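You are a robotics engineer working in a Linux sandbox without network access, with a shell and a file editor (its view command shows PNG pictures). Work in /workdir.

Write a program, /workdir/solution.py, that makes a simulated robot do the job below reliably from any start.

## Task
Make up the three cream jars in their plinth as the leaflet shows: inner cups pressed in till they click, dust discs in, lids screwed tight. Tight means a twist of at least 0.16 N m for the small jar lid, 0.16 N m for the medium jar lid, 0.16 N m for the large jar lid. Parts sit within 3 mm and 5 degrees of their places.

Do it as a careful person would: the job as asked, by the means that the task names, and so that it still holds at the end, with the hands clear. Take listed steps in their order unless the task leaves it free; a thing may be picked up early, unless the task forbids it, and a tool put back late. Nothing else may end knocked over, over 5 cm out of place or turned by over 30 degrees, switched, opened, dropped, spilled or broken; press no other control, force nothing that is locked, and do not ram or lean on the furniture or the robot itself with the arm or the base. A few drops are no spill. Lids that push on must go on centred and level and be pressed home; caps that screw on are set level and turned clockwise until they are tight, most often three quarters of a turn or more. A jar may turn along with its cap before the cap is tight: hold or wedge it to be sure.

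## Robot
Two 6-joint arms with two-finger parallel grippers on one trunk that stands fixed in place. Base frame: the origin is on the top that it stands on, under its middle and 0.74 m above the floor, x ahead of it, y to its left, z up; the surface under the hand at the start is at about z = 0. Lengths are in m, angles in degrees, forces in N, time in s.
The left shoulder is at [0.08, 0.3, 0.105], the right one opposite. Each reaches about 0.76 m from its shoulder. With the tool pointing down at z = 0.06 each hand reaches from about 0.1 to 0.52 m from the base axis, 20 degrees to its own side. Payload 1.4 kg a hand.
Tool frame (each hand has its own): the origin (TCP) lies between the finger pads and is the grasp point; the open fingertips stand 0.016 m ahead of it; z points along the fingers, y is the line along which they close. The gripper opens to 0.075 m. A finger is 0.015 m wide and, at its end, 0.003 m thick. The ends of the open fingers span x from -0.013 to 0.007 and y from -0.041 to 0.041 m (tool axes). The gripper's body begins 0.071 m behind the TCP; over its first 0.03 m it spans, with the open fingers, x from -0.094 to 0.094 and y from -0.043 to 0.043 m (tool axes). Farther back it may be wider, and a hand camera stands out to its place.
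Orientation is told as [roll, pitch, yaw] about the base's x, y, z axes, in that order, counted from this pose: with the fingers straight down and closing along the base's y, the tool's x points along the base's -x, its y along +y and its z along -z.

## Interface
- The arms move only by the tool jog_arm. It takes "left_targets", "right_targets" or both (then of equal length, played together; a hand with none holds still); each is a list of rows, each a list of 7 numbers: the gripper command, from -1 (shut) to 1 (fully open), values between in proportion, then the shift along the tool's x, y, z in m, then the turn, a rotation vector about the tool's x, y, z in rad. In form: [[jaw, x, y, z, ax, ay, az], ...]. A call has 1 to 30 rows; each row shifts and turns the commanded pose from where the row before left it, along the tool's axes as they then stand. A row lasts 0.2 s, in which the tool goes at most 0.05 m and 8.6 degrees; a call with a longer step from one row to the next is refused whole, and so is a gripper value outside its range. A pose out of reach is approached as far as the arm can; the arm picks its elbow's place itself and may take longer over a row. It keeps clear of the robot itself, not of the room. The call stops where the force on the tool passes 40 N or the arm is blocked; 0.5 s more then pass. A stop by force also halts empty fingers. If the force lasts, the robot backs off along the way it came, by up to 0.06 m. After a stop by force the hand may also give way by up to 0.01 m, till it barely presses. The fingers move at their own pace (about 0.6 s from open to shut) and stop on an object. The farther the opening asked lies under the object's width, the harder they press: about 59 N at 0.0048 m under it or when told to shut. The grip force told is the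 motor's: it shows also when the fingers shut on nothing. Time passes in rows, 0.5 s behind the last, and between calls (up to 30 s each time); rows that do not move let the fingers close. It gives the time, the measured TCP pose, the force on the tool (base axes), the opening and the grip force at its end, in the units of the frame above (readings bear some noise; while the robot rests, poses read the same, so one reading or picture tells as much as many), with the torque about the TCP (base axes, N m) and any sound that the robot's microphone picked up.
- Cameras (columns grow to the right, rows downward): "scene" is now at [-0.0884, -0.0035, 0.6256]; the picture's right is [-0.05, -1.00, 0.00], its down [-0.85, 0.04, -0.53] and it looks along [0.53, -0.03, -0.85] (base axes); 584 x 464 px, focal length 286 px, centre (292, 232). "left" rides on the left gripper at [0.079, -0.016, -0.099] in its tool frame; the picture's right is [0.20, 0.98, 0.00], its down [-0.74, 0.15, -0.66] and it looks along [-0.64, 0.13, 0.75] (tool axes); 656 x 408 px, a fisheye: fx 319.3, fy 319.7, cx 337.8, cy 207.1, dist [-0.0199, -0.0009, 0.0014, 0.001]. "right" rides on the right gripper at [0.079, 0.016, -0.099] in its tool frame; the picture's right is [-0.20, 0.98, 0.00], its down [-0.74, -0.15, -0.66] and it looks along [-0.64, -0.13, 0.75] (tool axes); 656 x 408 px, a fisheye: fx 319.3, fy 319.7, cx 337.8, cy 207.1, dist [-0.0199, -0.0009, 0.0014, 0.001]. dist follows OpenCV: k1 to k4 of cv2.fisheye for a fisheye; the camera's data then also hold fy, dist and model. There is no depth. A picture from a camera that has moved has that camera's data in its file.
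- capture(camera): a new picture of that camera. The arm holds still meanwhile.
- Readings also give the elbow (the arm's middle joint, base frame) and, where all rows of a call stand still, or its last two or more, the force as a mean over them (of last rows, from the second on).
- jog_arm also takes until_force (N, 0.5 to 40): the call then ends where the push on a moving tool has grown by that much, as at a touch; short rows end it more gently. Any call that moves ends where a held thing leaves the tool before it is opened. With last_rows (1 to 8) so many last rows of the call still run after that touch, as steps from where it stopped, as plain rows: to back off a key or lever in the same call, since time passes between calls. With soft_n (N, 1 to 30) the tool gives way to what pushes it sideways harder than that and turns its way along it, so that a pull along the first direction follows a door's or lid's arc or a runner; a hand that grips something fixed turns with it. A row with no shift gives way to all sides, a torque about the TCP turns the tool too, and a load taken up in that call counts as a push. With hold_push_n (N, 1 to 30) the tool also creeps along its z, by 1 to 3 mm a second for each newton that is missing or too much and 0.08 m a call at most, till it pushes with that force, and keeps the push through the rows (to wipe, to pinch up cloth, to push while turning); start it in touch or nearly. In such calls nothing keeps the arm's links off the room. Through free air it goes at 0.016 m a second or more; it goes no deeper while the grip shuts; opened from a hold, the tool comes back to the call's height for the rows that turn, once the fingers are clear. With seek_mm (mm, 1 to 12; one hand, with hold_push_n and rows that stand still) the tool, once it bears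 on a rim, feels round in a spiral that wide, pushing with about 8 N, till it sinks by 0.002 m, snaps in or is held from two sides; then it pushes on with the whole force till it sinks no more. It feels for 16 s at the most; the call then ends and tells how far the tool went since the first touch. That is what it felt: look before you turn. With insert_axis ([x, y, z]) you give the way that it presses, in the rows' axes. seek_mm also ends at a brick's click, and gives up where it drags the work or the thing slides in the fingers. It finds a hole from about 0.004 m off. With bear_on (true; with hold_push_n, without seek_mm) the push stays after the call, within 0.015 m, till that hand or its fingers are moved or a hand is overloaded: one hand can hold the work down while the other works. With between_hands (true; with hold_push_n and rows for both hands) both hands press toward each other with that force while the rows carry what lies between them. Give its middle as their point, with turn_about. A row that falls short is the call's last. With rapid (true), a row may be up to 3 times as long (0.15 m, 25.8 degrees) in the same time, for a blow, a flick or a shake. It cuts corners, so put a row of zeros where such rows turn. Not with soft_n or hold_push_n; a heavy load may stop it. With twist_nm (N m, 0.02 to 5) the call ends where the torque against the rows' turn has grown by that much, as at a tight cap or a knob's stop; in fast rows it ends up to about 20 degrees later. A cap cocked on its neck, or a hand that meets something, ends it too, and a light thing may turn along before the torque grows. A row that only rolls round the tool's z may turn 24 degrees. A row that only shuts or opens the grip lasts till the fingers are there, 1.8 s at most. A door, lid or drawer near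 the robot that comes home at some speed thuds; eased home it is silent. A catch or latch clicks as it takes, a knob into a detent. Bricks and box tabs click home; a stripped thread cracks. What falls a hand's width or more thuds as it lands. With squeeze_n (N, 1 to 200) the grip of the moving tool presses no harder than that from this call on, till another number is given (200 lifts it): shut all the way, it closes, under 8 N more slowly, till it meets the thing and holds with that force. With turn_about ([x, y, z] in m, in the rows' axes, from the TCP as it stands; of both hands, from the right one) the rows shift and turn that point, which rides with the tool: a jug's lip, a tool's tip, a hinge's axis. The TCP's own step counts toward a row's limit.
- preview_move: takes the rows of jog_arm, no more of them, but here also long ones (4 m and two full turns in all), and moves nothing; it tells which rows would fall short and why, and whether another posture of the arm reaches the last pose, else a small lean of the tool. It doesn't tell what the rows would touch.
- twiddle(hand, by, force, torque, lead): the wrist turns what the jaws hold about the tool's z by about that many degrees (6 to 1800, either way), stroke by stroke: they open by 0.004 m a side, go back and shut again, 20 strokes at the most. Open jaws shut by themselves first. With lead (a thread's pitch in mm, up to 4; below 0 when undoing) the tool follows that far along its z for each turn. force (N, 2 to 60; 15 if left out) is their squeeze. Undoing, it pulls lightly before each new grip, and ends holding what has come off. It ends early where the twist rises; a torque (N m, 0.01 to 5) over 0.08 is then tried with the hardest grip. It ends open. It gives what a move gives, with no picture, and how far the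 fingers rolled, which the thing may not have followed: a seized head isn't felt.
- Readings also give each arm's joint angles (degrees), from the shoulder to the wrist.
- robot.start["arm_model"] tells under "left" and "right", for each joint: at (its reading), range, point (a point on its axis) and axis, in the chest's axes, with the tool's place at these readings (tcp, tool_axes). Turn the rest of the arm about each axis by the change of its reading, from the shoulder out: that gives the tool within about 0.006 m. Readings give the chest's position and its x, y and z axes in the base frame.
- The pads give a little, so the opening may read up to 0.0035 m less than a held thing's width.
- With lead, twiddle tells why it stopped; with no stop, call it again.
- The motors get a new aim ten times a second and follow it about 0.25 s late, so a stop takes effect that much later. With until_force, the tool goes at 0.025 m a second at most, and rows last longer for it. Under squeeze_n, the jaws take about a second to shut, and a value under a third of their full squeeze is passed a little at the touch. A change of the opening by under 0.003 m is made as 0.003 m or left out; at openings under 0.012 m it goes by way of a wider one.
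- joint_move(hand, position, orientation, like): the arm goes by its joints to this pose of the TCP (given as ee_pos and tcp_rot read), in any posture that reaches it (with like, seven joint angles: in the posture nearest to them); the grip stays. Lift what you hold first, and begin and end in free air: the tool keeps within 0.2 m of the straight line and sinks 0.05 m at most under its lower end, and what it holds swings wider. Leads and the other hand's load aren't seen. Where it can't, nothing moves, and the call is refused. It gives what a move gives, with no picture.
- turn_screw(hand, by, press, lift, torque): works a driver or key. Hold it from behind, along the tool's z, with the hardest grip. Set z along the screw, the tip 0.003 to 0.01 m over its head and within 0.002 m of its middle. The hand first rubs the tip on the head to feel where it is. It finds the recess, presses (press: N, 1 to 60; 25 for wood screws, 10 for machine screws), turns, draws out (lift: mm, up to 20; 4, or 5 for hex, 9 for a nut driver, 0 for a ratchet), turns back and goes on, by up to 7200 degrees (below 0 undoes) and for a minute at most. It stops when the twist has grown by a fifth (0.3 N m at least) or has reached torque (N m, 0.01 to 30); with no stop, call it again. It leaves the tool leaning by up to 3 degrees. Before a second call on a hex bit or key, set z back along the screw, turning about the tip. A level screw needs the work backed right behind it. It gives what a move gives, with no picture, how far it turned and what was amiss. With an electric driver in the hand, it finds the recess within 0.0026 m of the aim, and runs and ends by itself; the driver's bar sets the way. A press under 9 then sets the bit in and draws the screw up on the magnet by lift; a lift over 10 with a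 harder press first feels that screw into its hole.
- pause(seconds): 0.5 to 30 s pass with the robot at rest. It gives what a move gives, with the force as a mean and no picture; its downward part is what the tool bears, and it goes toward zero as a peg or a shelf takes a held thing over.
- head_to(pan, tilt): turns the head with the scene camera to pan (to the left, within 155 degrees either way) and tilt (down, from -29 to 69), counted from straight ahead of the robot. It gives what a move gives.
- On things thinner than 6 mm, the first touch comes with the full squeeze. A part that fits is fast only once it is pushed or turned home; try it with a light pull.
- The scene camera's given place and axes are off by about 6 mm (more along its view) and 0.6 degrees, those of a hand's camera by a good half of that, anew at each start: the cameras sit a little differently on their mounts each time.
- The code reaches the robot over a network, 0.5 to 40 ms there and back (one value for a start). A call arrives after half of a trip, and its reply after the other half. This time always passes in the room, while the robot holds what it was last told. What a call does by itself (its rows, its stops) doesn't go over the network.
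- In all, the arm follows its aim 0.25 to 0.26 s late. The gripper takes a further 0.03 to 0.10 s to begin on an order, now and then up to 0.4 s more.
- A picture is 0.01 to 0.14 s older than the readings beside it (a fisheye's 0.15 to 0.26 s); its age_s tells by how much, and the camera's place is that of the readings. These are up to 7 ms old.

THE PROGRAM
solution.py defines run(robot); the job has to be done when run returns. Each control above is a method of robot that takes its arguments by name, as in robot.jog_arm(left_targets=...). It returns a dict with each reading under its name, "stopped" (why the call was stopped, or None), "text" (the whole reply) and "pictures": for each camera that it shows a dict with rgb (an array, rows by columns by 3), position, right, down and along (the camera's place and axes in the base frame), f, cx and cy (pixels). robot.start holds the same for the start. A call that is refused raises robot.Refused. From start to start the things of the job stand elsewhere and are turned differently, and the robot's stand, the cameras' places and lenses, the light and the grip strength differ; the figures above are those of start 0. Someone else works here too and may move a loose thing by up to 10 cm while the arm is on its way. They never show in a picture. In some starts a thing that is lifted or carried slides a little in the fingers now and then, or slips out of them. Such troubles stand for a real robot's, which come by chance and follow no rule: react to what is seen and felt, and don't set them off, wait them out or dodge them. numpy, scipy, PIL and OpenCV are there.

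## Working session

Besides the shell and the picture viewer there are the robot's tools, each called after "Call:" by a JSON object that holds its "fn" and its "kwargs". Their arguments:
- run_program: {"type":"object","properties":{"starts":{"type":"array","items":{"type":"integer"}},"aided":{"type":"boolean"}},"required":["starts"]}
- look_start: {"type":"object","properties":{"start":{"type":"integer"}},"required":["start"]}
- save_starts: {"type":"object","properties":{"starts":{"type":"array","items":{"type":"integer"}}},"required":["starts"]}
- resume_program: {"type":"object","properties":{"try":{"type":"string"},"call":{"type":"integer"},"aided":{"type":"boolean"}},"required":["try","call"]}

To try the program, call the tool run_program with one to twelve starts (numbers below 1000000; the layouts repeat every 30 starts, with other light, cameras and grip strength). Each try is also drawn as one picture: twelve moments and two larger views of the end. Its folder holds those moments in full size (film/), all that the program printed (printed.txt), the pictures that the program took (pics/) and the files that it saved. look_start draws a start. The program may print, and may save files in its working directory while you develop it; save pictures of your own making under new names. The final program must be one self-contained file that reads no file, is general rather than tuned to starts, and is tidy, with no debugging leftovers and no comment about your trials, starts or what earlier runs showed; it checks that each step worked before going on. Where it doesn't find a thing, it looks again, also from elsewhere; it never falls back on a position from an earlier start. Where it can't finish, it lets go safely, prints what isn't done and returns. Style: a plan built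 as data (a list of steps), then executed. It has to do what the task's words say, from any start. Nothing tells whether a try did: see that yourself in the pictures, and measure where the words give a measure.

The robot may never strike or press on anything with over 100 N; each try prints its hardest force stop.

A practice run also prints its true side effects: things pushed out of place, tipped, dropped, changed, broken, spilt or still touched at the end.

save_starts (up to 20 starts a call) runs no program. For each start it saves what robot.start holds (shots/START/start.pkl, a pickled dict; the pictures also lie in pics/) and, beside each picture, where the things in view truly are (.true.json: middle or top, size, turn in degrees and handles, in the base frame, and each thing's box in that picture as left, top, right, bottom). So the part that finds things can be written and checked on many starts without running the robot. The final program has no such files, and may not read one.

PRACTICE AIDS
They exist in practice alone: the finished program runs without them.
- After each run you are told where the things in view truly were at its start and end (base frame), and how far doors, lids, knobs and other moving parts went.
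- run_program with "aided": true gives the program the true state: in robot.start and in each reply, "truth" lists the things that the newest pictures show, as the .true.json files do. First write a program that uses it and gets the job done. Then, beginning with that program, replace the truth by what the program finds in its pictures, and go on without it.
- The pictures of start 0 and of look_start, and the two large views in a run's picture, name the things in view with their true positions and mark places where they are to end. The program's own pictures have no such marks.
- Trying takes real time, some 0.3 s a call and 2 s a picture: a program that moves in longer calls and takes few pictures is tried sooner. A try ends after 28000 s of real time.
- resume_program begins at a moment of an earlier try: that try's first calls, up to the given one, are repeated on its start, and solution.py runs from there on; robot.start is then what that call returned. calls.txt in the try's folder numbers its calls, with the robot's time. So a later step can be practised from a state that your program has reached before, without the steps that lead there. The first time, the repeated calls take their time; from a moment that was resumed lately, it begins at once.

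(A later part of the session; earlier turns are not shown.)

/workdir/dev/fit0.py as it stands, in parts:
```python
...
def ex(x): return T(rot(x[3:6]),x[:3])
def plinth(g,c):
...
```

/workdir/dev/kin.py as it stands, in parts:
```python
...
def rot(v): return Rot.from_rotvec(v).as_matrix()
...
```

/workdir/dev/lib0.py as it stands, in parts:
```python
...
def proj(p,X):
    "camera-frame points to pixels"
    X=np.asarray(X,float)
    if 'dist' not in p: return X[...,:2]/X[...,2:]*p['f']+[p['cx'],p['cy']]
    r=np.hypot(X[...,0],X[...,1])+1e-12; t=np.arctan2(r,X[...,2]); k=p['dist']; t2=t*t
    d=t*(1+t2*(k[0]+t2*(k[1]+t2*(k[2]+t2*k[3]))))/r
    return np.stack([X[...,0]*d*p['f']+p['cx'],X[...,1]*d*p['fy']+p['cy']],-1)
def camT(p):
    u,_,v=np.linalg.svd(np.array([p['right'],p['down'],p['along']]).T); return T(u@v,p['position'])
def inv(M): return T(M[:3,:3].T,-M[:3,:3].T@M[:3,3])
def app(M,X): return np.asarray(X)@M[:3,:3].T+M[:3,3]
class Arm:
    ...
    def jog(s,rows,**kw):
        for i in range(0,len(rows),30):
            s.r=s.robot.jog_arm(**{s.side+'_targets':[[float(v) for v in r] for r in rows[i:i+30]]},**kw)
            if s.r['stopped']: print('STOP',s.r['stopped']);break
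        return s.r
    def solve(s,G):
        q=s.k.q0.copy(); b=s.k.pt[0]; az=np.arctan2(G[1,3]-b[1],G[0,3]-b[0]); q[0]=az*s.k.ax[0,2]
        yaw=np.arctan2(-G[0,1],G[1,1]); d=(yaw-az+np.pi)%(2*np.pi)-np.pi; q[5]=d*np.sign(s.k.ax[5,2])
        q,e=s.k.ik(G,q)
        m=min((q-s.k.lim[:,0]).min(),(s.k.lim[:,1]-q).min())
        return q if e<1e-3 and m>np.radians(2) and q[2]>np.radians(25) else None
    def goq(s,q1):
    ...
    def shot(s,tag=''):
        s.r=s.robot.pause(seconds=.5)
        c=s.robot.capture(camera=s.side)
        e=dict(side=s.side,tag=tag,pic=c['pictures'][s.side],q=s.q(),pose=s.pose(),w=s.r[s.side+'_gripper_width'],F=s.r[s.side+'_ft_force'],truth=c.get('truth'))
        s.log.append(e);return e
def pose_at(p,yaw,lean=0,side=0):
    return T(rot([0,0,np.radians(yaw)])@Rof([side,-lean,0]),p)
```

```bash
cd /workdir/dev; cat > k2.py <<'E'
from fit0 import *
np.set_printoptions(precision=2,suppress=True,linewidth=200)
C=pickle.load(open('cal.pkl','rb'))
def fkx(k,q,x):
    M=ex(np.r_[x['base'],x['btilt'],0])
    dq=q+x['q']
    Mq,P,A,_=k.fk(q,True)
    tau=np.einsum('ij,ij->i',A,np.cross(Mq[:3,3]-.1*Mq[:3,2]-P,[0,0,-1]))
    dq[1:5]+=x['k']*(tau-[0,.3,.25,0,0,0])[1:5]
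    dq+=x['gain']*(q-np.radians([45,0,100,75,90,0]))
    dq[3:5]+=x['lash']*np.tanh(tau[3:5]/.003)
    for i,(p,a,d) in enumerate(zip(k.pt,k.ax,dq-k.q0)):
        R=rot(a*d);M=M@T(R,p-R@p)
        if i in(1,2): v=k.pt[i+1]-k.pt[i];M=M@T(np.eye(3),v/np.linalg.norm(v)*x['len'][i-1])
    return M@k.T0@ex(x['m'])
N=dict(q=6,m=6,base=3,btilt=2,k=4,len=2,gain=6,lash=2)
res={}
for s in (0,1,4,8):
    st=pickle.load(open(f'../runs/005_start{s}/log.pkl','rb'))['start']
    for side in('left','right'):
        k=Kin(st,side);D=[c for c in C if c['s']==s and c['side']==side and c['r']<.16 and c['n']>110]
        mount=inv(D[0]['pose'])@D[0]['cam']
        for c in D: c['q2'],_=k.ik(c['cam']@inv(mount),c['q'])
        for use in (['base'],['base','btilt'],['base','k'],['base','len'],['base','gain'],['base','lash']):
            use=['q','m']+use
            def un(v):
                x={n:np.zeros(N[n]) for n in N};i=0
                for n in use:x[n]=v[i:i+N[n]];i+=N[n]
                return x
            def f(v,pr=True):
                o=[];x=un(v)
                for c in D:
                    Pd=fkx(k,c['q2'],x)@mount;Pw=inv(c['true'])@c['P'];E2=inv(Pd)@c['P']
                    o.append(np.r_[(c['true'][:3,:3]@(Pw[:3,3]-E2[:3,3]))*1000,np.degrees(rv(c['true'][:3,:3]@Pd[:3,:3].T))*3])
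                return np.r_[np.concatenate(o),x['m'][:3]/.004*.3,x['m'][3:]/.006*.3] if pr else np.array(o)/[1,1,1,3,3,3]
            r=least_squares(f,np.zeros(sum(N[n] for n in use)),loss='soft_l1',f_scale=.5,x_scale=.01,max_nfev=15);x=un(r.x)
            print(s,side,use[2:],'med',np.median(np.abs(f(r.x,False)),axis=0)*1.48,'base',x['base']*1000,use[-1],x[use[-1]]*(1000 if use[-1] in('len','base') else 57.3), ('q',np.degrees(x['q']),'m',x['m'][:3]*1000) if len(use)==3 else '')
E
time python3 k2.py
```

```text
0 left ['base'] med [0.73 0.37 1.67 0.38 0.42 0.15] base [11.29  0.92 -5.74] base [11.29  0.92 -5.74] ('q', array([-0.19, -0.76,  1.41,  1.45, -1.01, -2.17]), 'm', array([-3.4 ,  5.13, -7.96]))
0 left ['base', 'btilt'] med [0.96 0.43 0.43 0.14 0.11 0.16] base [12.75  2.66 -7.67] btilt [ 0.06 -1.08] 
0 left ['base', 'k'] med [0.71 0.41 1.27 0.22 0.22 0.15] base [11.16  0.2  -7.61] k [ 2.97  5.02 -4.33 -5.56] 
0 left ['base', 'len'] med [0.92 0.61 1.91 0.24 0.46 0.17] base [12.48  1.72 -1.06] len [-0.85 -5.54] 
0 left ['base', 'gain'] med [0.59 0.39 1.12 0.24 0.44 0.11] base [10.75  0.81 -7.27] gain [-0.09  0.43 -0.07 -0.93  0.15 -0.06] 
0 left ['base', 'lash'] med [0.55 0.57 1.96 0.28 0.36 0.14] base [11.21  1.21 -7.68] lash [-0.05 -0.14] 
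0 right ['base'] med [0.86 1.06 1.19 0.41 0.23 0.19] base [ 0.09 -3.   -8.93] base [ 0.09 -3.   -8.93] ('q', array([-0.25, -0.37, -0.65,  0.6 , -1.51,  1.74]), 'm', array([-2.16,  5.17, -5.84]))
0 right ['base', 'btilt'] med [0.62 0.65 0.47 0.13 0.19 0.17] base [ 2.34 -5.11 -7.61] btilt [-0.31 -0.89] 
0 right ['base', 'k'] med [0.67 0.84 1.07 0.23 0.22 0.21] base [ 0.08 -2.7  -4.77] k [ 0.75 -1.86  6.77 13.65] 
0 right ['base', 'len'] med [0.88 1.1  0.95 0.41 0.25 0.19] base [ 0.92 -2.72 -4.73] len [-1.49 -2.12] 
0 right ['base', 'gain'] med [0.66 1.04 1.4  0.34 0.19 0.19] base [-0.1  -3.9  -6.89] gain [-0.18 -0.21 -0.32 -0.82 -0.24 -0.08] 
0 right ['base', 'lash'] med [0.97 0.66 0.98 0.35 0.26 0.2 ] base [  0.14  -2.36 -12.09] lash [-0.12  0.1 ] 
1 left ['base'] med [0.5  0.64 0.86 0.22 0.29 0.15] base [-13.72   1.54  -5.07] base [-13.72   1.54  -5.07] ('q', array([-0.01,  0.02, -0.79, -2.01, -0.13, -1.28]), 'm', array([-0.87,  2.67,  0.84]))
1 left ['base', 'btilt'] med [0.43 0.44 0.36 0.11 0.12 0.15] base [-11.88   2.16  -6.02] btilt [ 0.02 -0.88] 
1 left ['base', 'k'] med [0.6  0.19 0.52 0.22 0.2  0.14] base [-12.32   0.6   -5.44] k [ 2.61 -0.07  1.14 -3.95] 
1 left ['base', 'len'] med [0.46 0.34 0.58 0.24 0.25 0.14] base [-12.14   0.45  -3.13] len [-1.11 -3.52] 
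1 left ['base', 'gain'] med [0.46 0.18 0.74 0.26 0.23 0.11] base [-13.67   1.77  -4.83] gain [-0.26  0.22 -0.18 -0.86 -0.18 -0.06] 
1 left ['base', 'lash'] med [0.43 0.76 0.78 0.21 0.23 0.15] base [-14.09   1.51  -5.81] lash [ 0.04 -0.08] 
1 right ['base'] med [0.69 0.63 1.33 0.25 0.33 0.13] base [-5.74  0.47 -4.95] base [-5.74  0.47 -4.95] ('q', array([ 0.17, -0.22, -0.02, -0.81, -0.05,  0.05]), 'm', array([-2.27,  0.35,  0.55]))
1 right ['base', 'btilt'] med [0.76 0.61 0.42 0.08 0.15 0.12] base [-4.11 -1.5  -6.87] btilt [-0.28 -1.06] 
1 right ['base', 'k'] med [0.57 0.61 1.28 0.28 0.33 0.13] base [-6.   -0.01 -1.36] k [ 0.11 -1.54  6.36  6.11] 
1 right ['base', 'len'] med [0.66 0.64 1.32 0.25 0.33 0.13] base [-5.8   0.43 -5.07] len [0.12 0.13] 
1 right ['base', 'gain'] med [0.66 0.58 1.27 0.25 0.32 0.14] base [-5.7   0.13 -5.47] gain [ 0.04 -0.24 -0.15 -0.24  0.64 -0.05] 
1 right ['base', 'lash'] med [0.7  0.66 1.3  0.22 0.33 0.13] base [-5.65  0.46 -4.81] lash [-0.03 -0.02] 
4 left ['base'] med [0.91 1.2  0.69 0.23 0.15 0.25] base [10.2  -3.24 -5.86] base [10.2  -3.24 -5.86] ('q', array([ 0.26, -0.31, -0.57,  3.33,  1.1 , -3.85]), 'm', array([ 0.26,  1.59, -2.08]))
4 left ['base', 'btilt'] med [0.86 0.9  0.48 0.11 0.12 0.24] base [12.58 -2.38 -8.05] btilt [-0.03 -0.8 ] 
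4 left ['base', 'k'] med [1.01 0.68 0.74 0.14 0.19 0.26] base [11.56 -4.8  -6.58] k [ 1.72 -0.29 -0.25  0.11] 
4 left ['base', 'len'] med [0.87 0.89 0.79 0.23 0.15 0.26] base [11.12 -4.38 -6.08] len [-1.05 -1.91] 
4 left ['base', 'gain'] med [0.82 0.65 0.71 0.18 0.17 0.18] base [11.12 -4.17 -7.48] gain [-0.04  0.19 -0.16 -0.38  0.45 -0.1 ] 
4 left ['base', 'lash'] med [0.96 1.13 0.7  0.24 0.15 0.25] base [10.21 -3.23 -6.5 ] lash [-0.03 -0.1 ] 
4 right ['base'] med [0.77 0.56 0.99 0.14 0.23 0.21] base [ 5.83 -0.64 -9.04] base [ 5.83 -0.64 -9.04] ('q', array([-0.27, -0.37, -0.49,  1.7 , -0.89,  2.09]), 'm', array([-3.41,  3.35,  0.76]))
4 right ['base', 'btilt'] med [0.66 0.71 0.72 0.13 0.16 0.21] base [ 6.65 -0.66 -9.19] btilt [ 0.05 -0.53] 
4 right ['base', 'k'] med [0.89 0.63 0.73 0.13 0.23 0.2 ] base [ 6.3  -0.36 -5.35] k [ 1.02 -3.36  5.84  4.73] 
4 right ['base', 'len'] med [0.58 0.56 0.72 0.16 0.23 0.21] base [ 5.96  0.2  -6.29] len [ 1.05 -1.91] 
4 right ['base', 'gain'] med [0.74 0.49 0.83 0.11 0.2  0.15] base [ 5.68 -0.45 -8.15] gain [-0.08  0.47  0.18 -0.32  0.08 -0.1 ] 
4 right ['base', 'lash'] med [0.52 0.59 1.09 0.1  0.24 0.2 ] base [ 6.04 -0.53 -7.54] lash [-0.02  0.11] 
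8 left ['base'] med [0.48 0.47 1.36 0.33 0.61 0.23] base [ 6.9   0.51 -2.53] base [ 6.9   0.51 -2.53] ('q', array([-0.14, -0.2 ,  1.14,  0.77, -0.48,  0.79]), 'm', array([-3.65,  1.51, -0.56]))
8 left ['base', 'btilt'] med [0.5  0.28 0.38 0.08 0.1  0.22] base [ 9.37  3.02 -4.46] btilt [ 0.24 -1.51] 
8 left ['base', 'k'] med [0.35 0.51 0.87 0.34 0.36 0.24] base [ 6.68 -0.28 -6.18] k [  1.2    8.61 -10.42  -9.37] 
8 left ['base', 'len'] med [0.52 0.49 1.46 0.32 0.62 0.23] base [ 7.03  0.19 -1.93] len [ 0.15 -1.36] 
8 left ['base', 'gain'] med [0.79 0.52 1.24 0.25 0.54 0.09] base [ 7.01 -0.09 -4.7 ] gain [ 0.05  0.35  0.12 -0.03  0.92 -0.17] 
8 left ['base', 'lash'] med [0.57 0.6  1.5  0.36 0.44 0.25] base [ 6.58  0.77 -3.43] lash [ 0.03 -0.16] 
8 right ['base'] med [0.86 0.63 2.34 1.61 1.01 0.14] base [10.47 -3.35 -1.53] base [10.47 -3.35 -1.53] ('q', array([ 0.48,  0.42,  0.84,  0.86,  1.72, -0.96]), 'm', array([-4.84, -1.81,  0.27]))
8 right ['base', 'btilt'] med [0.99 0.7  2.36 0.53 0.73 0.19] base [11.07 -4.47 -2.25] btilt [-0.9  -0.45] 
8 right ['base', 'k'] med [0.4  0.44 0.91 0.54 0.94 0.12] base [10.88  0.19 -0.15] k [-0.15 -0.   -0.01  0.03] 
8 right ['base', 'len'] med [0.74 0.57 0.8  0.36 0.49 0.2 ] base [12.1   5.85 -1.1 ] len [ 0.85 -3.34] 
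8 right ['base', 'gain'] med [0.29 0.44 0.95 0.62 0.68 0.13] base [10.09 -0.58  0.49] gain [-0.38 -0.37  0.24  0.04 -0.02 -0.06] 
8 right ['base', 'lash'] med [0.52 0.51 0.88 0.54 0.74 0.19] base [10.92  4.4   2.35] lash [0.15 0.03] 
real	1m25.995s
user	1m20.537s
sys	0m0.243s
```

```bash
cd /workdir; cat > solution.py <<'E'
import sys; sys.path.insert(0,'/workdir/dev')
from lib0 import *
def run(robot):
    th={t['name']:t for t in robot.start['truth']}
    pl=np.array(th['jar plinth']['centre'])
    arms=[Arm(robot,'left'),Arm(robot,'right')]
    rng=np.random.default_rng(int(pl[1]*1000)+501)
    def park(a):
        sg=1 if a.side=='left' else -1
        a.goq(a.solve(pose_at([.06+.2*.5,sg*(.3+.2*.866),.15],sg*60,8)))
    for a in arms: park(a)
    sc=robot.capture(camera='scene')
    for a in arms:
        pic=robot.start['pictures'][a.side];b=a.k.pt[0];sg=1 if a.side=='left' else -1
        for j in (1,.6,.2,-.2,-.6,-1,1):
            a.jaw=j;a.jog([[j,0,0,0,0,0,0]]*5);a.shot('jaw')
        qs=[]
        while len(qs)<12:
            r=rng.uniform(.16,.47);az=np.radians(rng.uniform(-75,10))*sg;z=rng.uniform(.10,.17)
            p=np.array([b[0]+r*np.cos(az),b[1]+r*np.sin(az),z])
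            if p[0]>.42: continue
            G=pose_at(p,rng.uniform(-180,180)); lean=rng.uniform(-5,20)
            G[:3,:3]=rot(np.radians(lean)*np.array([np.sin(az),-np.cos(az),0]))@rot(rng.normal(0,.06,3))@G[:3,:3]
            X=app(inv(G@a.mount),pl+np.array([[.04,.1,0],[.04,-.1,0],[-.04,.1,0],[-.04,-.1,0]]))
            u=proj(pic,X)
            if not((u[:,0]>50).all() and (u[:,0]<620).all() and (u[:,1]>0).all() and (u[:,1]<260).all() and u[:,1].mean()<170):continue
            q=a.solve(G)
            if q is not None: qs.append(q)
        qs.sort(key=lambda q:q[5])
        for q in qs:
            a.goq(q);a.shot('cal')
        for n,t in th.items():
            if n.split()[0] not in('small','medium','large') or t['centre'][1]*sg<0: continue
            qs=[]
            for i in range(4000):
                c=np.array(t['centre']);G=pose_at(c,rng.uniform(-180,180),rng.uniform(-5,35))
                off=np.array([rng.uniform(0,.05),0,rng.uniform(.0,.08)])
                G[:3,3]=c-G[:3,:3]@off
                if G[2,3]<.085 or G[0,3]>.47 or np.hypot(*G[:2,3])<.15 or np.hypot(*(G@a.mount)[:2,3])<.13: continue
                q=a.solve(G)
                if q is not None and np.hypot(*(G[:2,3]-b[:2]))>.16 and abs(q[4]-np.pi/2)<.6: qs.append(q)
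                if len(qs)==4:break
            for q in sorted(qs,key=lambda q:q[5]):
                a.goq(q);a.shot(n)
        park(a)
    pickle.dump(dict(start=robot.start,log=arms[0].log+arms[1].log,scene=sc),open('log.pkl','wb'))
E
```

```text
(no output)
```

Call:
{"fn": "run_program", "kwargs": {"starts": [11,22,23], "aided": true}}

```text
start 11: the program ran to its end; ended at 295 s after 264 calls; force stops 0; side effects: none; picture: runs/006_start11/film.png
truly, at the start (base frame, m): small outer jar middle [0.234, 0.33, 0.027], turned -144.0 degrees; small dust disc middle [0.239, -0.113, 0.016], turned -80.0 degrees; medium outer jar middle [0.45, 0.258, 0.03], turned -39.0 degrees; medium dust disc middle [0.468, -0.119, 0.016], turned 165.0 degrees; large outer jar middle [0.348, 0.303, 0.031], turned 81.0 degrees; large dust disc middle [0.359, -0.129, 0.016], turned 125.0 degrees; small inner cup middle [0.256, 0.194, 0.025], turned -28.0 degrees; small jar lid middle [0.193, -0.238, 0.018], turned -37.0 degrees; medium inner cup middle [0.245, 0.079, 0.028], turned 84.0 degrees; medium jar lid middle [0.434, -0.364, 0.013], turned -59.0 degrees; large inner cup middle [0.217, -0.011, 0.029], turned -19.0 degrees; large jar lid middle [0.483, -0.243, 0.021], turned 120.0 degrees; jar plinth middle [0.343, 0.045, 0.02], turned -90.0 degrees; kit board middle [0.345, 0.045, 0.004], turned -90.0 degrees; teal t-shirt middle [0.447, 0.568, 0.044], its own corners (two of the hem, then the upper outer ends) [[0.353, 0.559, 0.004], [0.457, 0.587, 0.002], [0.366, 0.439, 0.012], [0.378, 0.627, 0.001]], the middle of its top edge [0.557, 0.535, 0.004], 12% lying open; cream jar leaflet middle [0.613, 0.082, 0.133], turned -90.0 degrees
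truly, at the end (base frame, m): small outer jar middle [0.234, 0.33, 0.027], turned -144.0 degrees; small dust disc middle [0.239, -0.113, 0.016], turned -80.0 degrees; medium outer jar middle [0.45, 0.258, 0.03], turned -39.0 degrees; medium dust disc middle [0.468, -0.119, 0.016], turned 165.0 degrees; large outer jar middle [0.348, 0.303, 0.031], turned 81.0 degrees; large dust disc middle [0.359, -0.129, 0.016], turned 125.0 degrees; small inner cup middle [0.256, 0.194, 0.025], turned -28.0 degrees; small jar lid middle [0.193, -0.238, 0.018], turned -37.0 degrees; medium inner cup middle [0.245, 0.079, 0.028], turned 84.0 degrees; medium jar lid middle [0.434, -0.364, 0.013], turned -59.0 degrees; large inner cup middle [0.217, -0.011, 0.029], turned -19.0 degrees; large jar lid middle [0.483, -0.243, 0.021], turned 120.0 degrees; teal t-shirt middle [0.447, 0.568, 0.044], its own corners (two of the hem, then the upper outer ends) [[0.353, 0.559, 0.004], [0.457, 0.587, 0.002], [0.366, 0.439, 0.012], [0.378, 0.627, 0.001]], the middle of its top edge [0.557, 0.535, 0.004], 12% lying open

start 22: the program ran to its end; ended at 262 s after 246 calls; force stops 0; side effects: none; picture: runs/006_start22/film.png
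truly, at the start (base frame, m): small outer jar middle [0.218, 0.109, 0.027], turned -155.0 degrees; small dust disc middle [0.097, -0.062, 0.008], turned 167.0 degrees; medium outer jar middle [0.45, 0.151, 0.03], turned -12.0 degrees; medium dust disc middle [0.385, -0.229, 0.016], turned -86.0 degrees; large outer jar middle [0.267, 0.225, 0.031], turned -176.0 degrees; large dust disc middle [0.445, -0.066, 0.016], turned -12.0 degrees; small inner cup middle [0.392, 0.273, 0.025], turned 89.0 degrees; small jar lid middle [0.308, -0.325, 0.021], turned -108.0 degrees; medium inner cup middle [0.162, -0.029, 0.018], turned -95.0 degrees; medium jar lid middle [0.499, -0.344, 0.018], turned -174.0 degrees; large inner cup middle [0.258, -0.181, 0.029], turned -14.0 degrees; large jar lid middle [0.336, -0.436, 0.013], turned 26.0 degrees; teal t-shirt middle [0.447, 0.468, 0.044], its own corners (two of the hem, then the upper outer ends) [[0.353, 0.459, 0.004], [0.457, 0.487, 0.002], [0.366, 0.339, 0.012], [0.378, 0.527, 0.001]], the middle of its top edge [0.557, 0.435, 0.004], 12% lying open; jar plinth middle [0.343, -0.055, 0.02], turned -90.0 degrees; kit board middle [0.345, -0.055, 0.004], turned -90.0 degrees; cream jar leaflet middle [0.601, -0.086, 0.133], turned -89.0 degrees
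truly, at the end (base frame, m): small outer jar middle [0.307, 0.12, 0.027], turned -157.0 degrees; small dust disc middle [0.097, -0.062, 0.008], turned 167.0 degrees; medium outer jar middle [0.45, 0.151, 0.03], turned -12.0 degrees; medium dust disc middle [0.385, -0.229, 0.016], turned -86.0 degrees; large outer jar middle [0.267, 0.225, 0.031], turned -176.0 degrees; large dust disc middle [0.445, -0.066, 0.016], turned -12.0 degrees; small inner cup middle [0.392, 0.273, 0.025], turned 89.0 degrees; small jar lid middle [0.308, -0.325, 0.021], turned -108.0 degrees; medium inner cup middle [0.162, -0.029, 0.018], turned -95.0 degrees; medium jar lid middle [0.499, -0.344, 0.018], turned -174.0 degrees; large inner cup middle [0.258, -0.181, 0.029], turned -14.0 degrees; large jar lid middle [0.336, -0.436, 0.013], turned 26.0 degrees; teal t-shirt middle [0.447, 0.468, 0.044], its own corners (two of the hem, then the upper outer ends) [[0.353, 0.459, 0.004], [0.457, 0.487, 0.002], [0.366, 0.339, 0.012], [0.378, 0.527, 0.001]], the middle of its top edge [0.557, 0.435, 0.004], 12% lying open

start 23: the program ran to its end; ended at 288 s after 263 calls; force stops 0; side effects: none; picture: runs/006_start23/film.png
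truly, at the start (base frame, m): small outer jar middle [0.288, 0.301, 0.023], turned 63.0 degrees; small dust disc middle [0.198, -0.216, 0.013], turned 119.0 degrees; medium outer jar middle [0.412, 0.13, 0.03], turned -110.0 degrees; medium dust disc middle [0.429, -0.079, 0.016], turned 86.0 degrees; large outer jar middle [0.191, 0.178, 0.029], turned -88.0 degrees; large dust disc middle [0.419, -0.245, 0.016], turned 54.0 degrees; small inner cup middle [0.251, 0.07, 0.025], turned -5.0 degrees; small jar lid middle [0.259, -0.369, 0.021], turned 82.0 degrees; medium inner cup middle [0.121, -0.081, 0.02], turned 61.0 degrees; medium jar lid middle [0.326, -0.29, 0.021], turned -177.0 degrees; large inner cup middle [0.212, -0.027, 0.029], turned -46.0 degrees; large jar lid middle [0.392, -0.478, 0.013], turned -117.0 degrees; teal t-shirt middle [0.447, 0.468, 0.044], its own corners (two of the hem, then the upper outer ends) [[0.353, 0.459, 0.004], [0.457, 0.487, 0.002], [0.366, 0.339, 0.012], [0.378, 0.527, 0.001]], the middle of its top edge [0.557, 0.435, 0.004], 12% lying open; jar plinth middle [0.343, -0.055, 0.02], turned -90.0 degrees; kit board middle [0.345, -0.055, 0.004], turned -90.0 degrees; cream jar leaflet middle [0.614, -0.076, 0.133], turned -90.0 degrees
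truly, at the end (base frame, m): small outer jar middle [0.288, 0.301, 0.023], turned 63.0 degrees; small dust disc middle [0.198, -0.216, 0.013], turned 119.0 degrees; medium outer jar middle [0.416, 0.209, 0.03], turned -111.0 degrees; medium dust disc middle [0.429, -0.079, 0.016], turned 86.0 degrees; large outer jar middle [0.191, 0.178, 0.029], turned -88.0 degrees; large dust disc middle [0.419, -0.245, 0.016], turned 54.0 degrees; small inner cup middle [0.251, 0.07, 0.025], turned -5.0 degrees; small jar lid middle [0.259, -0.369, 0.021], turned 82.0 degrees; medium inner cup middle [0.121, -0.081, 0.02], turned 61.0 degrees; medium jar lid middle [0.326, -0.29, 0.021], turned -177.0 degrees; large inner cup middle [0.212, -0.027, 0.029], turned -46.0 degrees; large jar lid middle [0.392, -0.478, 0.013], turned -117.0 degrees; teal t-shirt middle [0.447, 0.468, 0.044], its own corners (two of the hem, then the upper outer ends) [[0.353, 0.459, 0.004], [0.457, 0.487, 0.002], [0.366, 0.339, 0.012], [0.378, 0.527, 0.001]], the middle of its top edge [0.557, 0.435, 0.004], 12% lying open
```

```bash
cd /workdir/dev; cat > v2.py <<'E'
from lib0 import *
d=pickle.load(open('../runs/006_start11/log.pkl','rb'))
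th={t['name']:t for t in d['start']['truth']}
rows=[]
for kind in ['outer jar','inner cup','dust disc','jar lid']:
    ims=[]
    for e in d['log']:
        if kind in e['tag']:
            p=e['pic'];X=app(inv(camT(p)),th[e['tag']]['centre']);u=proj(p,X);h=int(320*(th[e['tag']]['size'][0]*.8+.01)/np.linalg.norm(X))
            im=cv2.getRectSubPix(np.ascontiguousarray(p['rgb'][...,::-1]),(2*h,2*h),(float(u[0]),float(u[1])))
            ims.append((np.linalg.norm(X),cv2.resize(im,(380,380),interpolation=cv2.INTER_CUBIC)[::-1,::-1]))
    ims.sort(key=lambda a:a[0]);rows.append(np.hstack([a[1] for a in ims[:5]]))
cv2.imwrite('/tmp/a.png',np.vstack(rows))
J_=[e for e in d['log'] if e['tag']=='jaw'];print([e['w'] for e in J_])
cv2.imwrite('/tmp/b.png',np.vstack([np.hstack([(255*(e['pic']['rgb'][...,::-1]/255)**.6).astype(np.uint8) for e in J_[i:i+6:2]]) for i in (0,8)]))
E
python3 v2.py
```

```text
[0.0749, 0.0601, 0.0449, 0.03, 0.0148, 0.0, 0.0749, 0.0749, 0.0601, 0.0449, 0.03, 0.0148, 0.0, 0.0749]
```

View /tmp/a.png

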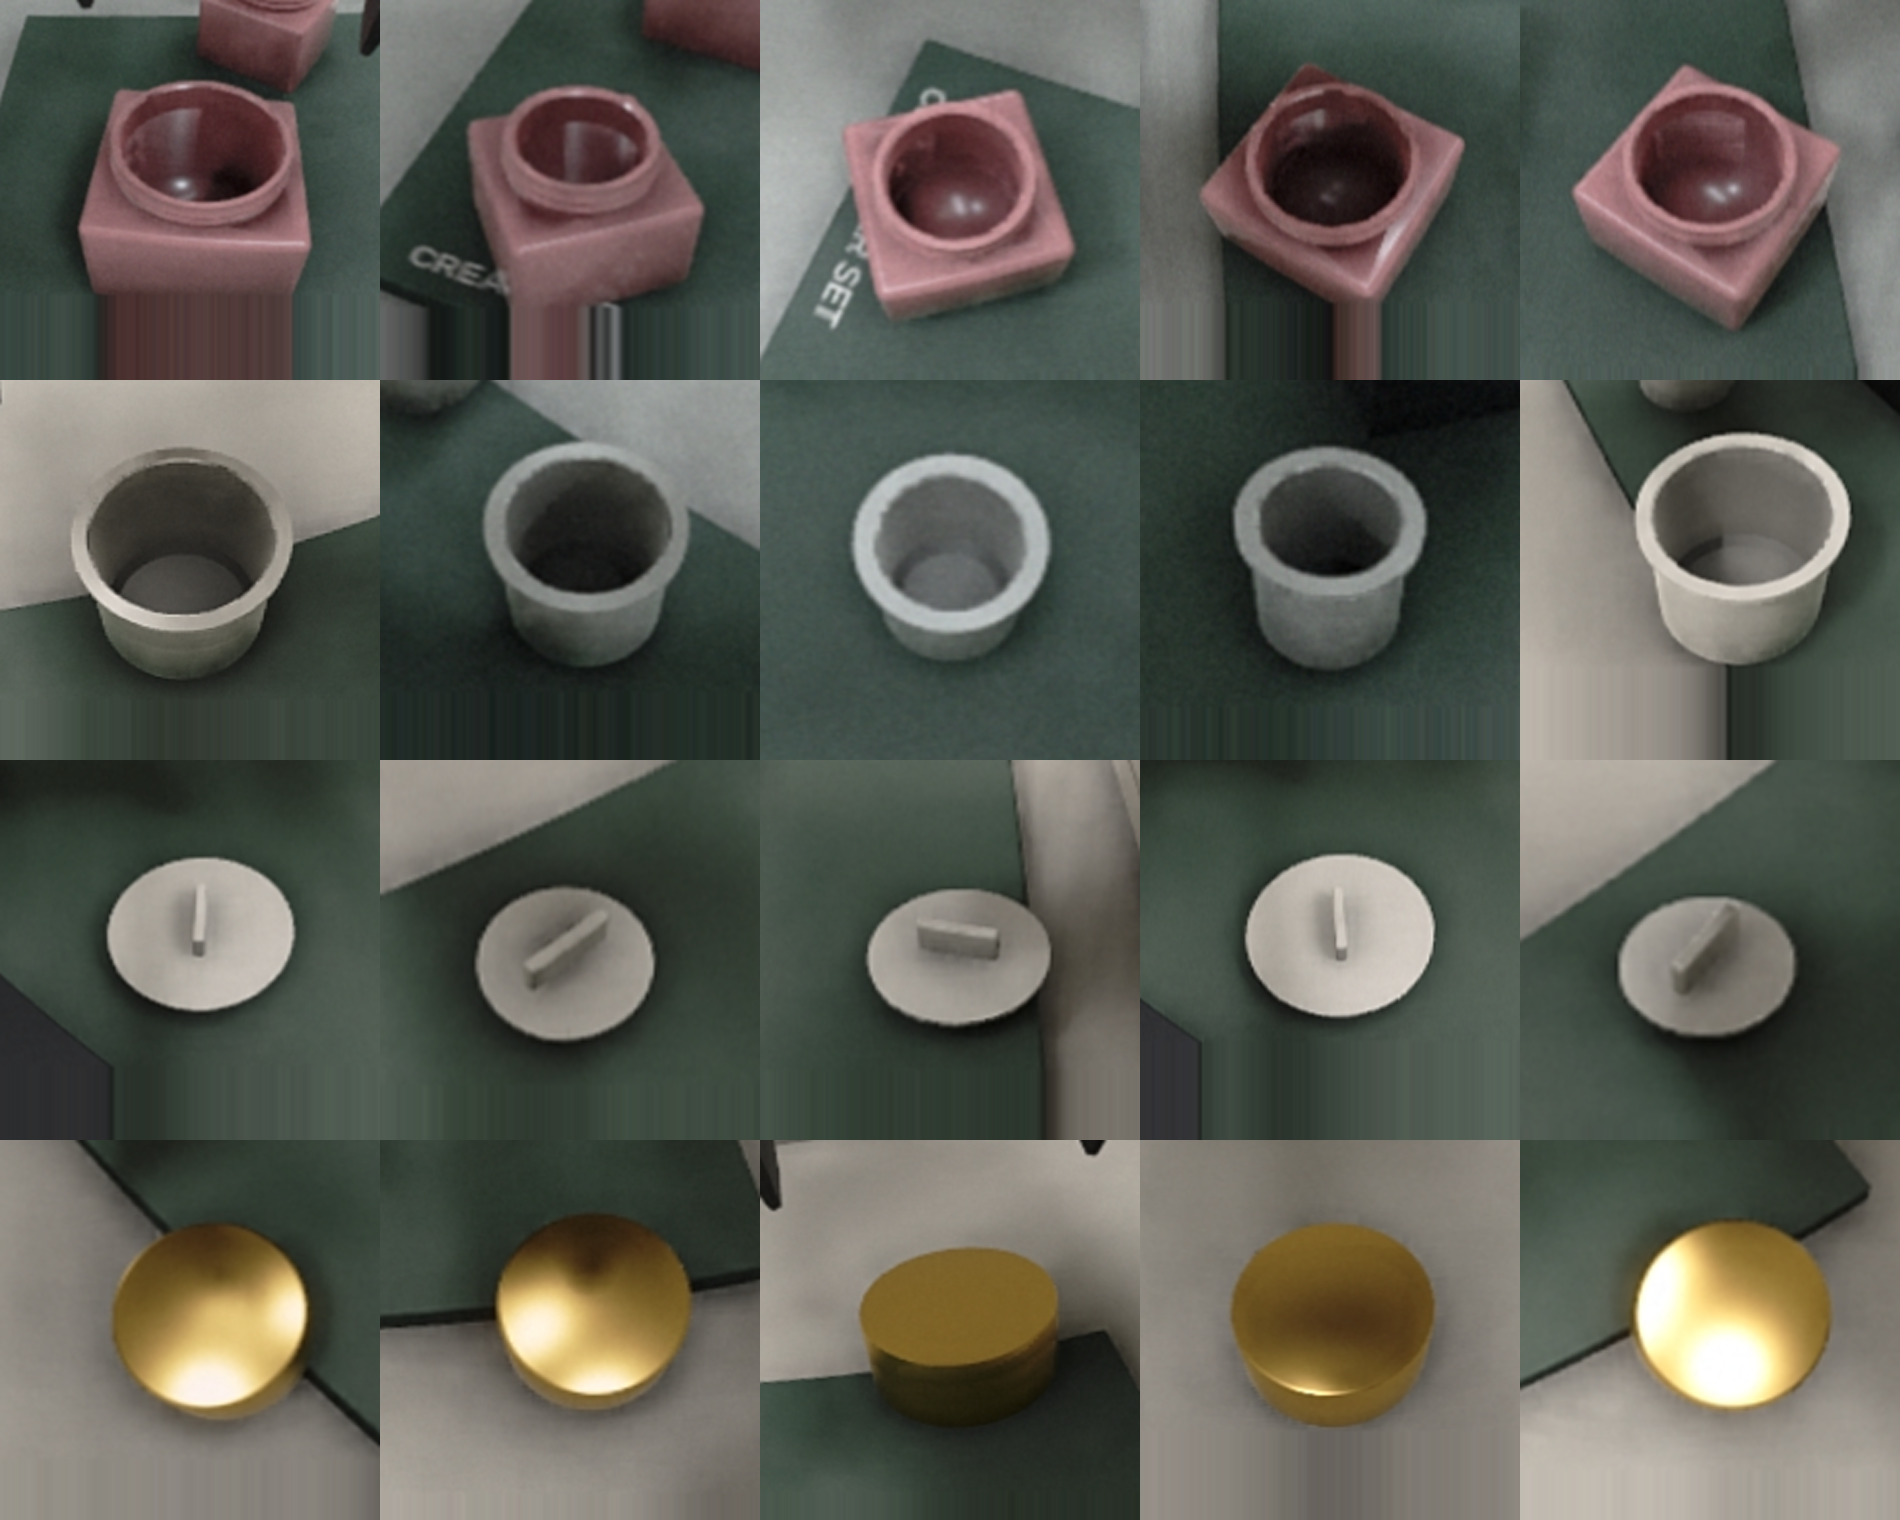

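View /tmp/b.png

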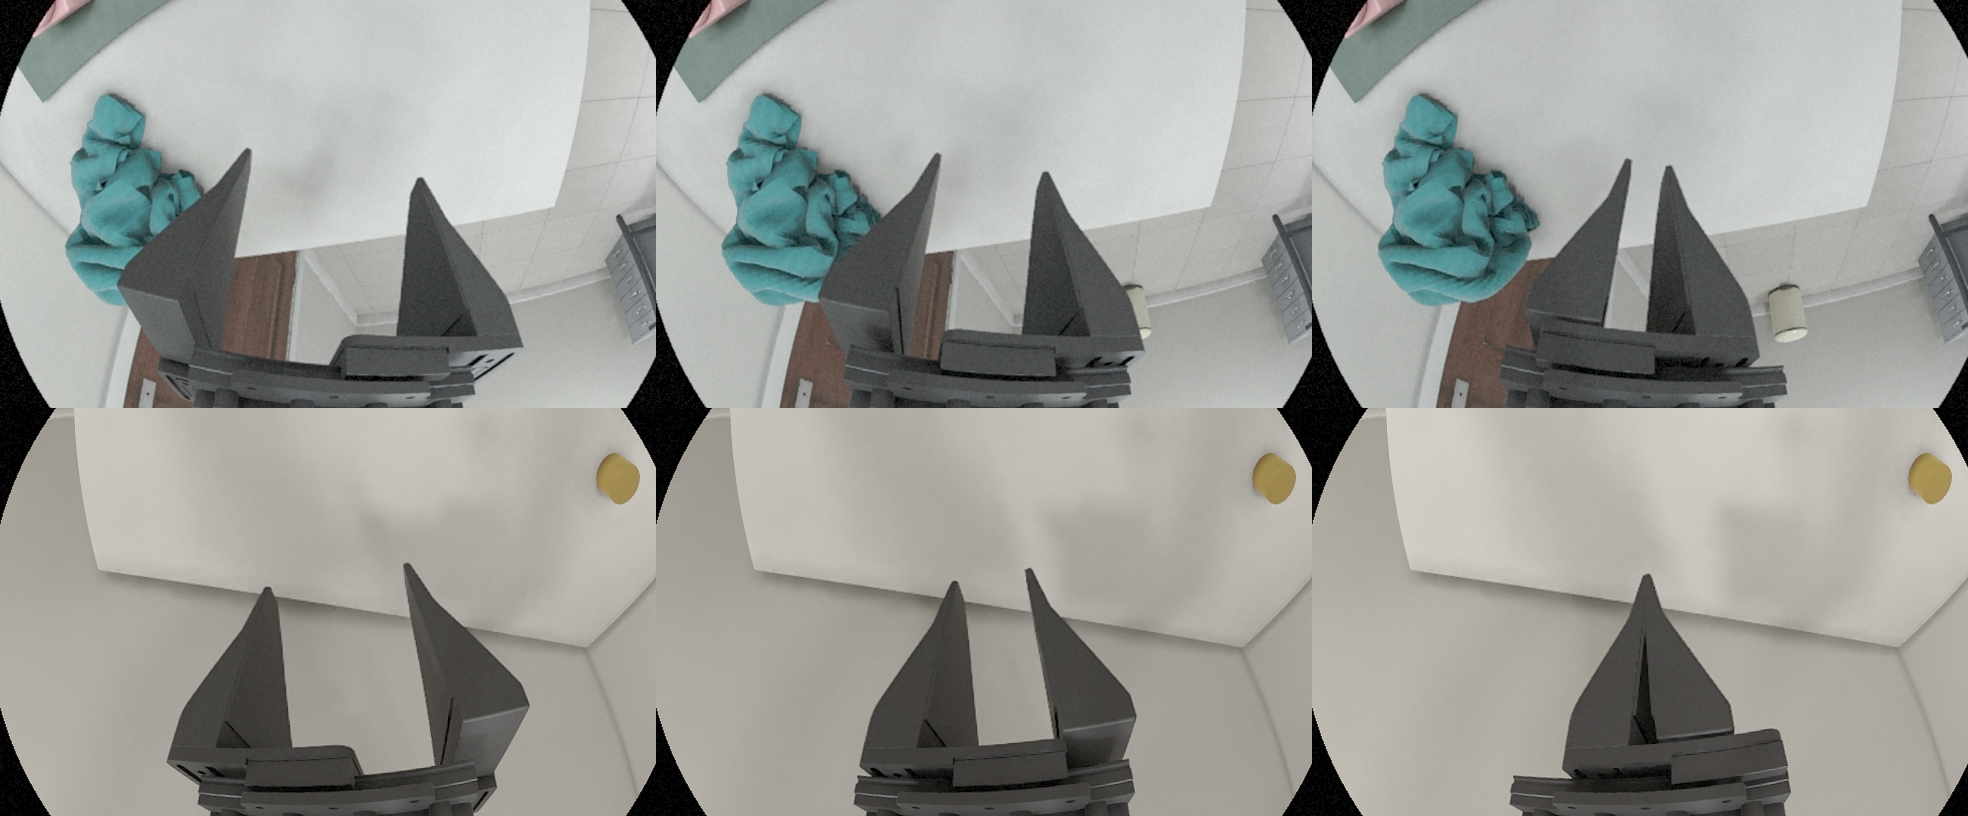

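```bash
mkdir -p /workdir/src; cd /workdir/src; cat > a_math.py <<'E'
"""Makes up three cream jars in their plinth, in the leaflet's order: jars, cups, discs, lids.

All places are told in a room frame that is tied to the plinth. Each arm is calibrated against the
plinth with its hand camera, and each part is found by fitting its edges to the pictures.
"""
import itertools
from dataclasses import dataclass

import cv2
import numpy as np
from scipy.optimize import least_squares
from scipy.spatial import ConvexHull

# ---------------------------------------------------------------- poses

DEG = np.pi / 180
X_AXIS, Y_AXIS, UP = np.eye(3)
TOOL_DOWN = np.diag([-1.0, 1.0, -1.0])


def rot(vector):
    return cv2.Rodrigues(np.asarray(vector, float))[0]


def rotvec(R):
    axis = np.array([R[2, 1] - R[1, 2], R[0, 2] - R[2, 0], R[1, 0] - R[0, 1]]) / 2
    sine, cosine = np.linalg.norm(axis), (np.trace(R) - 1) / 2
    if sine < 1e-6:
        return axis if cosine > 0 else cv2.Rodrigues(np.array(R))[0].ravel()
    return axis / sine * np.arctan2(sine, cosine)


def pose(R=np.eye(3), p=(0, 0, 0)):
    M = np.eye(4)
    M[:3, :3], M[:3, 3] = R, p
    return M


def inverse(M):
    return pose(M[:3, :3].T, -M[:3, :3].T @ M[:3, 3])


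def carry(M, points):
    return np.asarray(points) @ M[:3, :3].T + M[:3, 3]


def step_pose(step):
    """The pose of a shift and a rotation vector."""
    return pose(rot(step[3:]), step[:3])


def pose_step(M):
    return np.r_[M[:3, 3], rotvec(M[:3, :3])]


def shifted(M, shift):
    return pose(M[:3, :3], M[:3, 3] + shift)


def unit(v):
    v = np.asarray(v, float)
    return v / (np.linalg.norm(v, axis=-1, keepdims=True) + 1e-12)


def dot(a, b):
    return (a * b).sum(-1)


def angle(a, b):
    return np.arccos(np.clip(dot(unit(a), unit(b)), -1, 1))


def swing(a, b):
    """The least rotation that takes direction a to direction b."""
    return rot(unit(np.cross(a, b)) * angle(a, b))


def heading(yaw):
    return np.array([np.cos(yaw), np.sin(yaw), 0.0])


def wrap(value, period=2 * np.pi):
    return (value + period / 2) % period - period / 2


def between(A, B, share):
    turn = rotvec(A[:3, :3].T @ B[:3, :3])
    return pose(A[:3, :3] @ rot(turn * share), A[:3, 3] + (B[:3, 3] - A[:3, 3]) * share)
E
cat > b_shapes.py <<'E'
from a_math import *
# ---------------------------------------------------------------- shapes

# Colour keys: which way the colour changes on stepping onto a face across its edge.
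LIGHT = np.array([1.0, 1.0, 1.0]) / np.sqrt(3)
DARK = -LIGHT
PINK = np.array([1.0, -1.0, 0.0]) * 1.2
GOLD = np.array([0.8, 0.3, -1.1])
ANY = np.zeros(3)
UNSEEN = np.full(3, np.nan)


class Ring:
    """A solid ring or cylinder about the z axis."""

    def __init__(self, inner, outer, low, high):
        self.inner, self.outer, self.low, self.high = inner, outer, low, high

    def cuts(self, points, eye, margin):
        """Whether the solid, grown by margin, stands between each point and the eye."""
        ray = eye - points
        rise = np.where(np.abs(ray[:, 2]) < 1e-9, 1e-9, ray[:, 2])
        ends = (np.array([[self.low - margin], [self.high + margin]]) - points[:, 2]) / rise
        first, last = ends.min(0).clip(0, 1), ends.max(0).clip(0, 1)
        start, ray = points[:, :2], ray[:, :2]
        nearest = np.clip(-dot(start, ray) / (dot(ray, ray) + 1e-12), first, last)
        radius = [np.linalg.norm(start + t[:, None] * ray, axis=1) for t in (nearest, first, last)]
        return ((last > first) & (radius[0] < self.outer + margin)
                & (np.maximum(radius[1], radius[2]) > self.inner - margin))

    def corners(self):
        turn = np.arange(24) * 15 * DEG
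        return np.array([[self.outer * np.cos(a), self.outer * np.sin(a), z]
                         for a in turn for z in (self.low, self.high)])


class Hull:
    """A convex solid."""

    def __init__(self, vertices):
        self.vertices = np.array(vertices, float)
        self.planes = np.unique(ConvexHull(self.vertices).equations.round(7), axis=0)

    def cuts(self, points, eye, margin):
        depth = points @ self.planes[:, :3].T + self.planes[:, 3] - margin
        rate = (eye - points) @ self.planes[:, :3].T
        rate = np.where(np.abs(rate) < 1e-12, 1e-12, rate)
        first = np.where(rate < 0, -depth / rate, 0).max(1).clip(0, None)
        last = np.where(rate > 0, -depth / rate, 1).min(1).clip(None, 1)
        return last > first

    def corners(self):
        return self.vertices


def block(half_x, half_y, low, high):
    return Hull(list(itertools.product((-half_x, half_x), (-half_y, half_y), (low, high))))


def edge(points, tangents, face, other, outline, crease=UNSEEN, fillet=0.0):
    """Samples of an edge between two faces, as rows.

    outline is the colour key where just one of the faces shows, crease the key for stepping onto
    the first face where both show."""
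    n = len(points)
    columns = [points, tangents, face, other, outline, crease]
    return np.hstack([np.broadcast_to(c, (n, 3)) for c in columns] + [np.full((n, 1), fillet)])


def line(a, b, face, other, outline, crease=UNSEEN, fillet=0.0, count=10):
    a, b = np.array(a, float), np.array(b, float)
    share = (np.arange(count) + 0.7) / (count + 0.4)
    return edge(a + (b - a) * share[:, None], unit(b - a), face, other, outline, crease, fillet)


def circle(radius, z, face, wall, outline, crease=UNSEEN, count=56):
    """The edge between a flat face and a wall that looks outward (1) or inward (-1)."""
    turn = (np.arange(count) + 0.5) * 2 * np.pi / count
    radial = np.c_[np.cos(turn), np.sin(turn), np.zeros(count)]
    return edge(radial * radius + UP * z, np.cross(UP, radial), face, wall * radial, outline, crease)


def square(middle, half, face, wall, outline, crease=UNSEEN, fillet=0.0, counts=(10, 10)):
    """The same as circle, for a rectangle."""
    rows = []
    for (out, along), sign in itertools.product(((0, 1), (1, 0)), (1, -1)):
        normal, span = sign * np.eye(3)[out], np.eye(3)[along] * half[along]
        centre = np.array(middle) + normal * half[out]
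        rows.append(line(centre - span, centre + span, face, wall * normal, outline, crease, fillet,
                         counts[along]))
    return np.vstack(rows)


def posts(half, low, high, outline, crease=UNSEEN, fillet=0.0, count=8):
    """The four upright edges of a block."""
    return np.vstack([line((a * half[0], b * half[1], low), (a * half[0], b * half[1], high),
                           a * X_AXIS, b * Y_AXIS, outline, crease, fillet, count)
                      for a, b in itertools.product((1, -1), repeat=2)])


class Shape:
    """A thing's solids, its edges and its round walls (radius, low, high, colour key)."""

    def __init__(self, solids, edges, walls=()):
        self.solids, self.edges, self.walls = solids, np.vstack(edges), walls
        self.corners = np.vstack([solid.corners() for solid in solids])

    def hides(self, points, eye, margin):
        return np.any([solid.cuts(points, eye, margin) for solid in self.solids], axis=0)

    def contour(self, eye):
        """Edge points, their outward directions, colour keys and visibility, as seen from eye."""
        rows = [self.edges]
        for (radius, low, high, key), side in itertools.product(self.walls, (1, -1)):
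            spread = np.arccos(min(1.0, radius / (np.hypot(*eye[:2]) + 1e-9)))
            radial = heading(np.arctan2(eye[1], eye[0]) + side * spread)
            toward = side * np.cross(radial, UP)
            rows.append(line(radius * radial + UP * low, radius * radial + UP * high,
                             radial + toward, radial - toward, key, count=8))
        rows = np.vstack(rows)
        points, tangents, face, other, outline, crease = np.split(rows[:, :18], 6, axis=1)
        sight = unit(eye - points)
        facing = np.c_[dot(face, sight), dot(other, sight)]
        both = facing.min(1) > 0
        outward = unit(np.cross(tangents, sight))
        outward *= np.sign(dot(outward, np.where(both[:, None], other - face, other + face)))[:, None]
        keys = np.where(both[:, None], crease, outline)
        points = points + outward * rows[:, 18:]
        seen = (facing.max(1) > 0.03) & ~np.isnan(keys[:, 0]) & ~self.hides(points, eye, -0.0003)
        return points, outward, np.nan_to_num(keys), seen


def jar_shape(half, shoulder, height, neck, bore, fillet=0.002):
    core = (half - fillet, half - fillet)
    edges = [square((0, 0, shoulder - fillet), core, UP, 1, PINK, fillet=fillet),
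             square((0, 0, fillet), core, -UP, 1, PINK, fillet=fillet),
             posts(core, fillet, shoulder - fillet, PINK, fillet=fillet),
             circle(neck, height, UP, 1, PINK), circle(bore, height, UP, -1, LIGHT, LIGHT)]
    solids = [block(half - fillet / 2, half - fillet / 2, fillet / 2, shoulder - fillet / 2),
              Ring(bore, neck, shoulder - fillet, height)]
    return Shape(solids, edges)


def cup_shape(flange, height, body, bore, lip):
    edges = [circle(flange, height, UP, 1, ANY, ANY), circle(bore, height, UP, -1, LIGHT, LIGHT),
             circle(body, 0, -UP, 1, ANY, ANY)]
    solids = [Ring(bore, body, 0, height - lip), Ring(bore, flange, height - lip, height),
              Ring(0, body, 0, 0.0015)]
    return Shape(solids, edges, [(body, 0, height - lip, ANY)])


def disc_shape(radius, deck, plate, plug, tab_x, tab_y, height):
    edges = [circle(radius, deck, UP, 1, LIGHT, LIGHT, count=72),
             square((0, 0, height), (tab_x, tab_y), UP, 1, ANY, ANY, counts=(8, 1)),
             square((0, 0, deck), (tab_x, tab_y), -UP, 1, ANY, counts=(8, 1)),
             posts((tab_x, tab_y), deck, height, ANY, count=3)]
    solids = [Ring(0, plug, 0, deck - plate), Ring(0, radius, deck - plate, deck),
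              block(tab_x, tab_y, deck, height)]
    return Shape(solids, edges)


def lid_shape(radius, height, bore):
    edges = [circle(radius, height, UP, 1, GOLD, ANY), circle(radius, 0, -UP, 1, GOLD),
             circle(bore, 0, -UP, -1, ANY, ANY)]
    solids = [Ring(bore, radius, 0, height), Ring(0, radius, height - 0.002, height)]
    return Shape(solids, edges, [(radius, 0, height, GOLD)])


# The plinth's frame lies in the middle of its top.
PLINTH_HALF, PLINTH_TOP, POCKET_DEPTH = (0.044, 0.128), 0.032, 0.0092
POCKETS = [(0.005, 0.084, 0.0217), (0.005, 0.008, 0.0257), (0.005, -0.076, 0.0297)]
BOARD_HALF, BOARD_TOP, BOARD_SHIFT = (0.14, 0.335), 0.008, 0.002


def plinth_shape():
    """The plinth's top with its pockets; the frame round the pockets hides their floors."""
    edges = [square((0, 0, 0), PLINTH_HALF, UP, 1, DARK, LIGHT, counts=(10, 30))]
    solids = [block(*PLINTH_HALF, BOARD_TOP - PLINTH_TOP, -POCKET_DEPTH)]
    for x, y, half in POCKETS:
        edges += [square((x, y, 0), (half, half), UP, -1, DARK, LIGHT),
                  square((x, y, -POCKET_DEPTH), (half, half), UP, -1, UNSEEN, LIGHT) * ([1] * 9 + [-1] * 3 + [1] * 7)]
    return edges, solids
E
echo ok
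```

```text
ok
```

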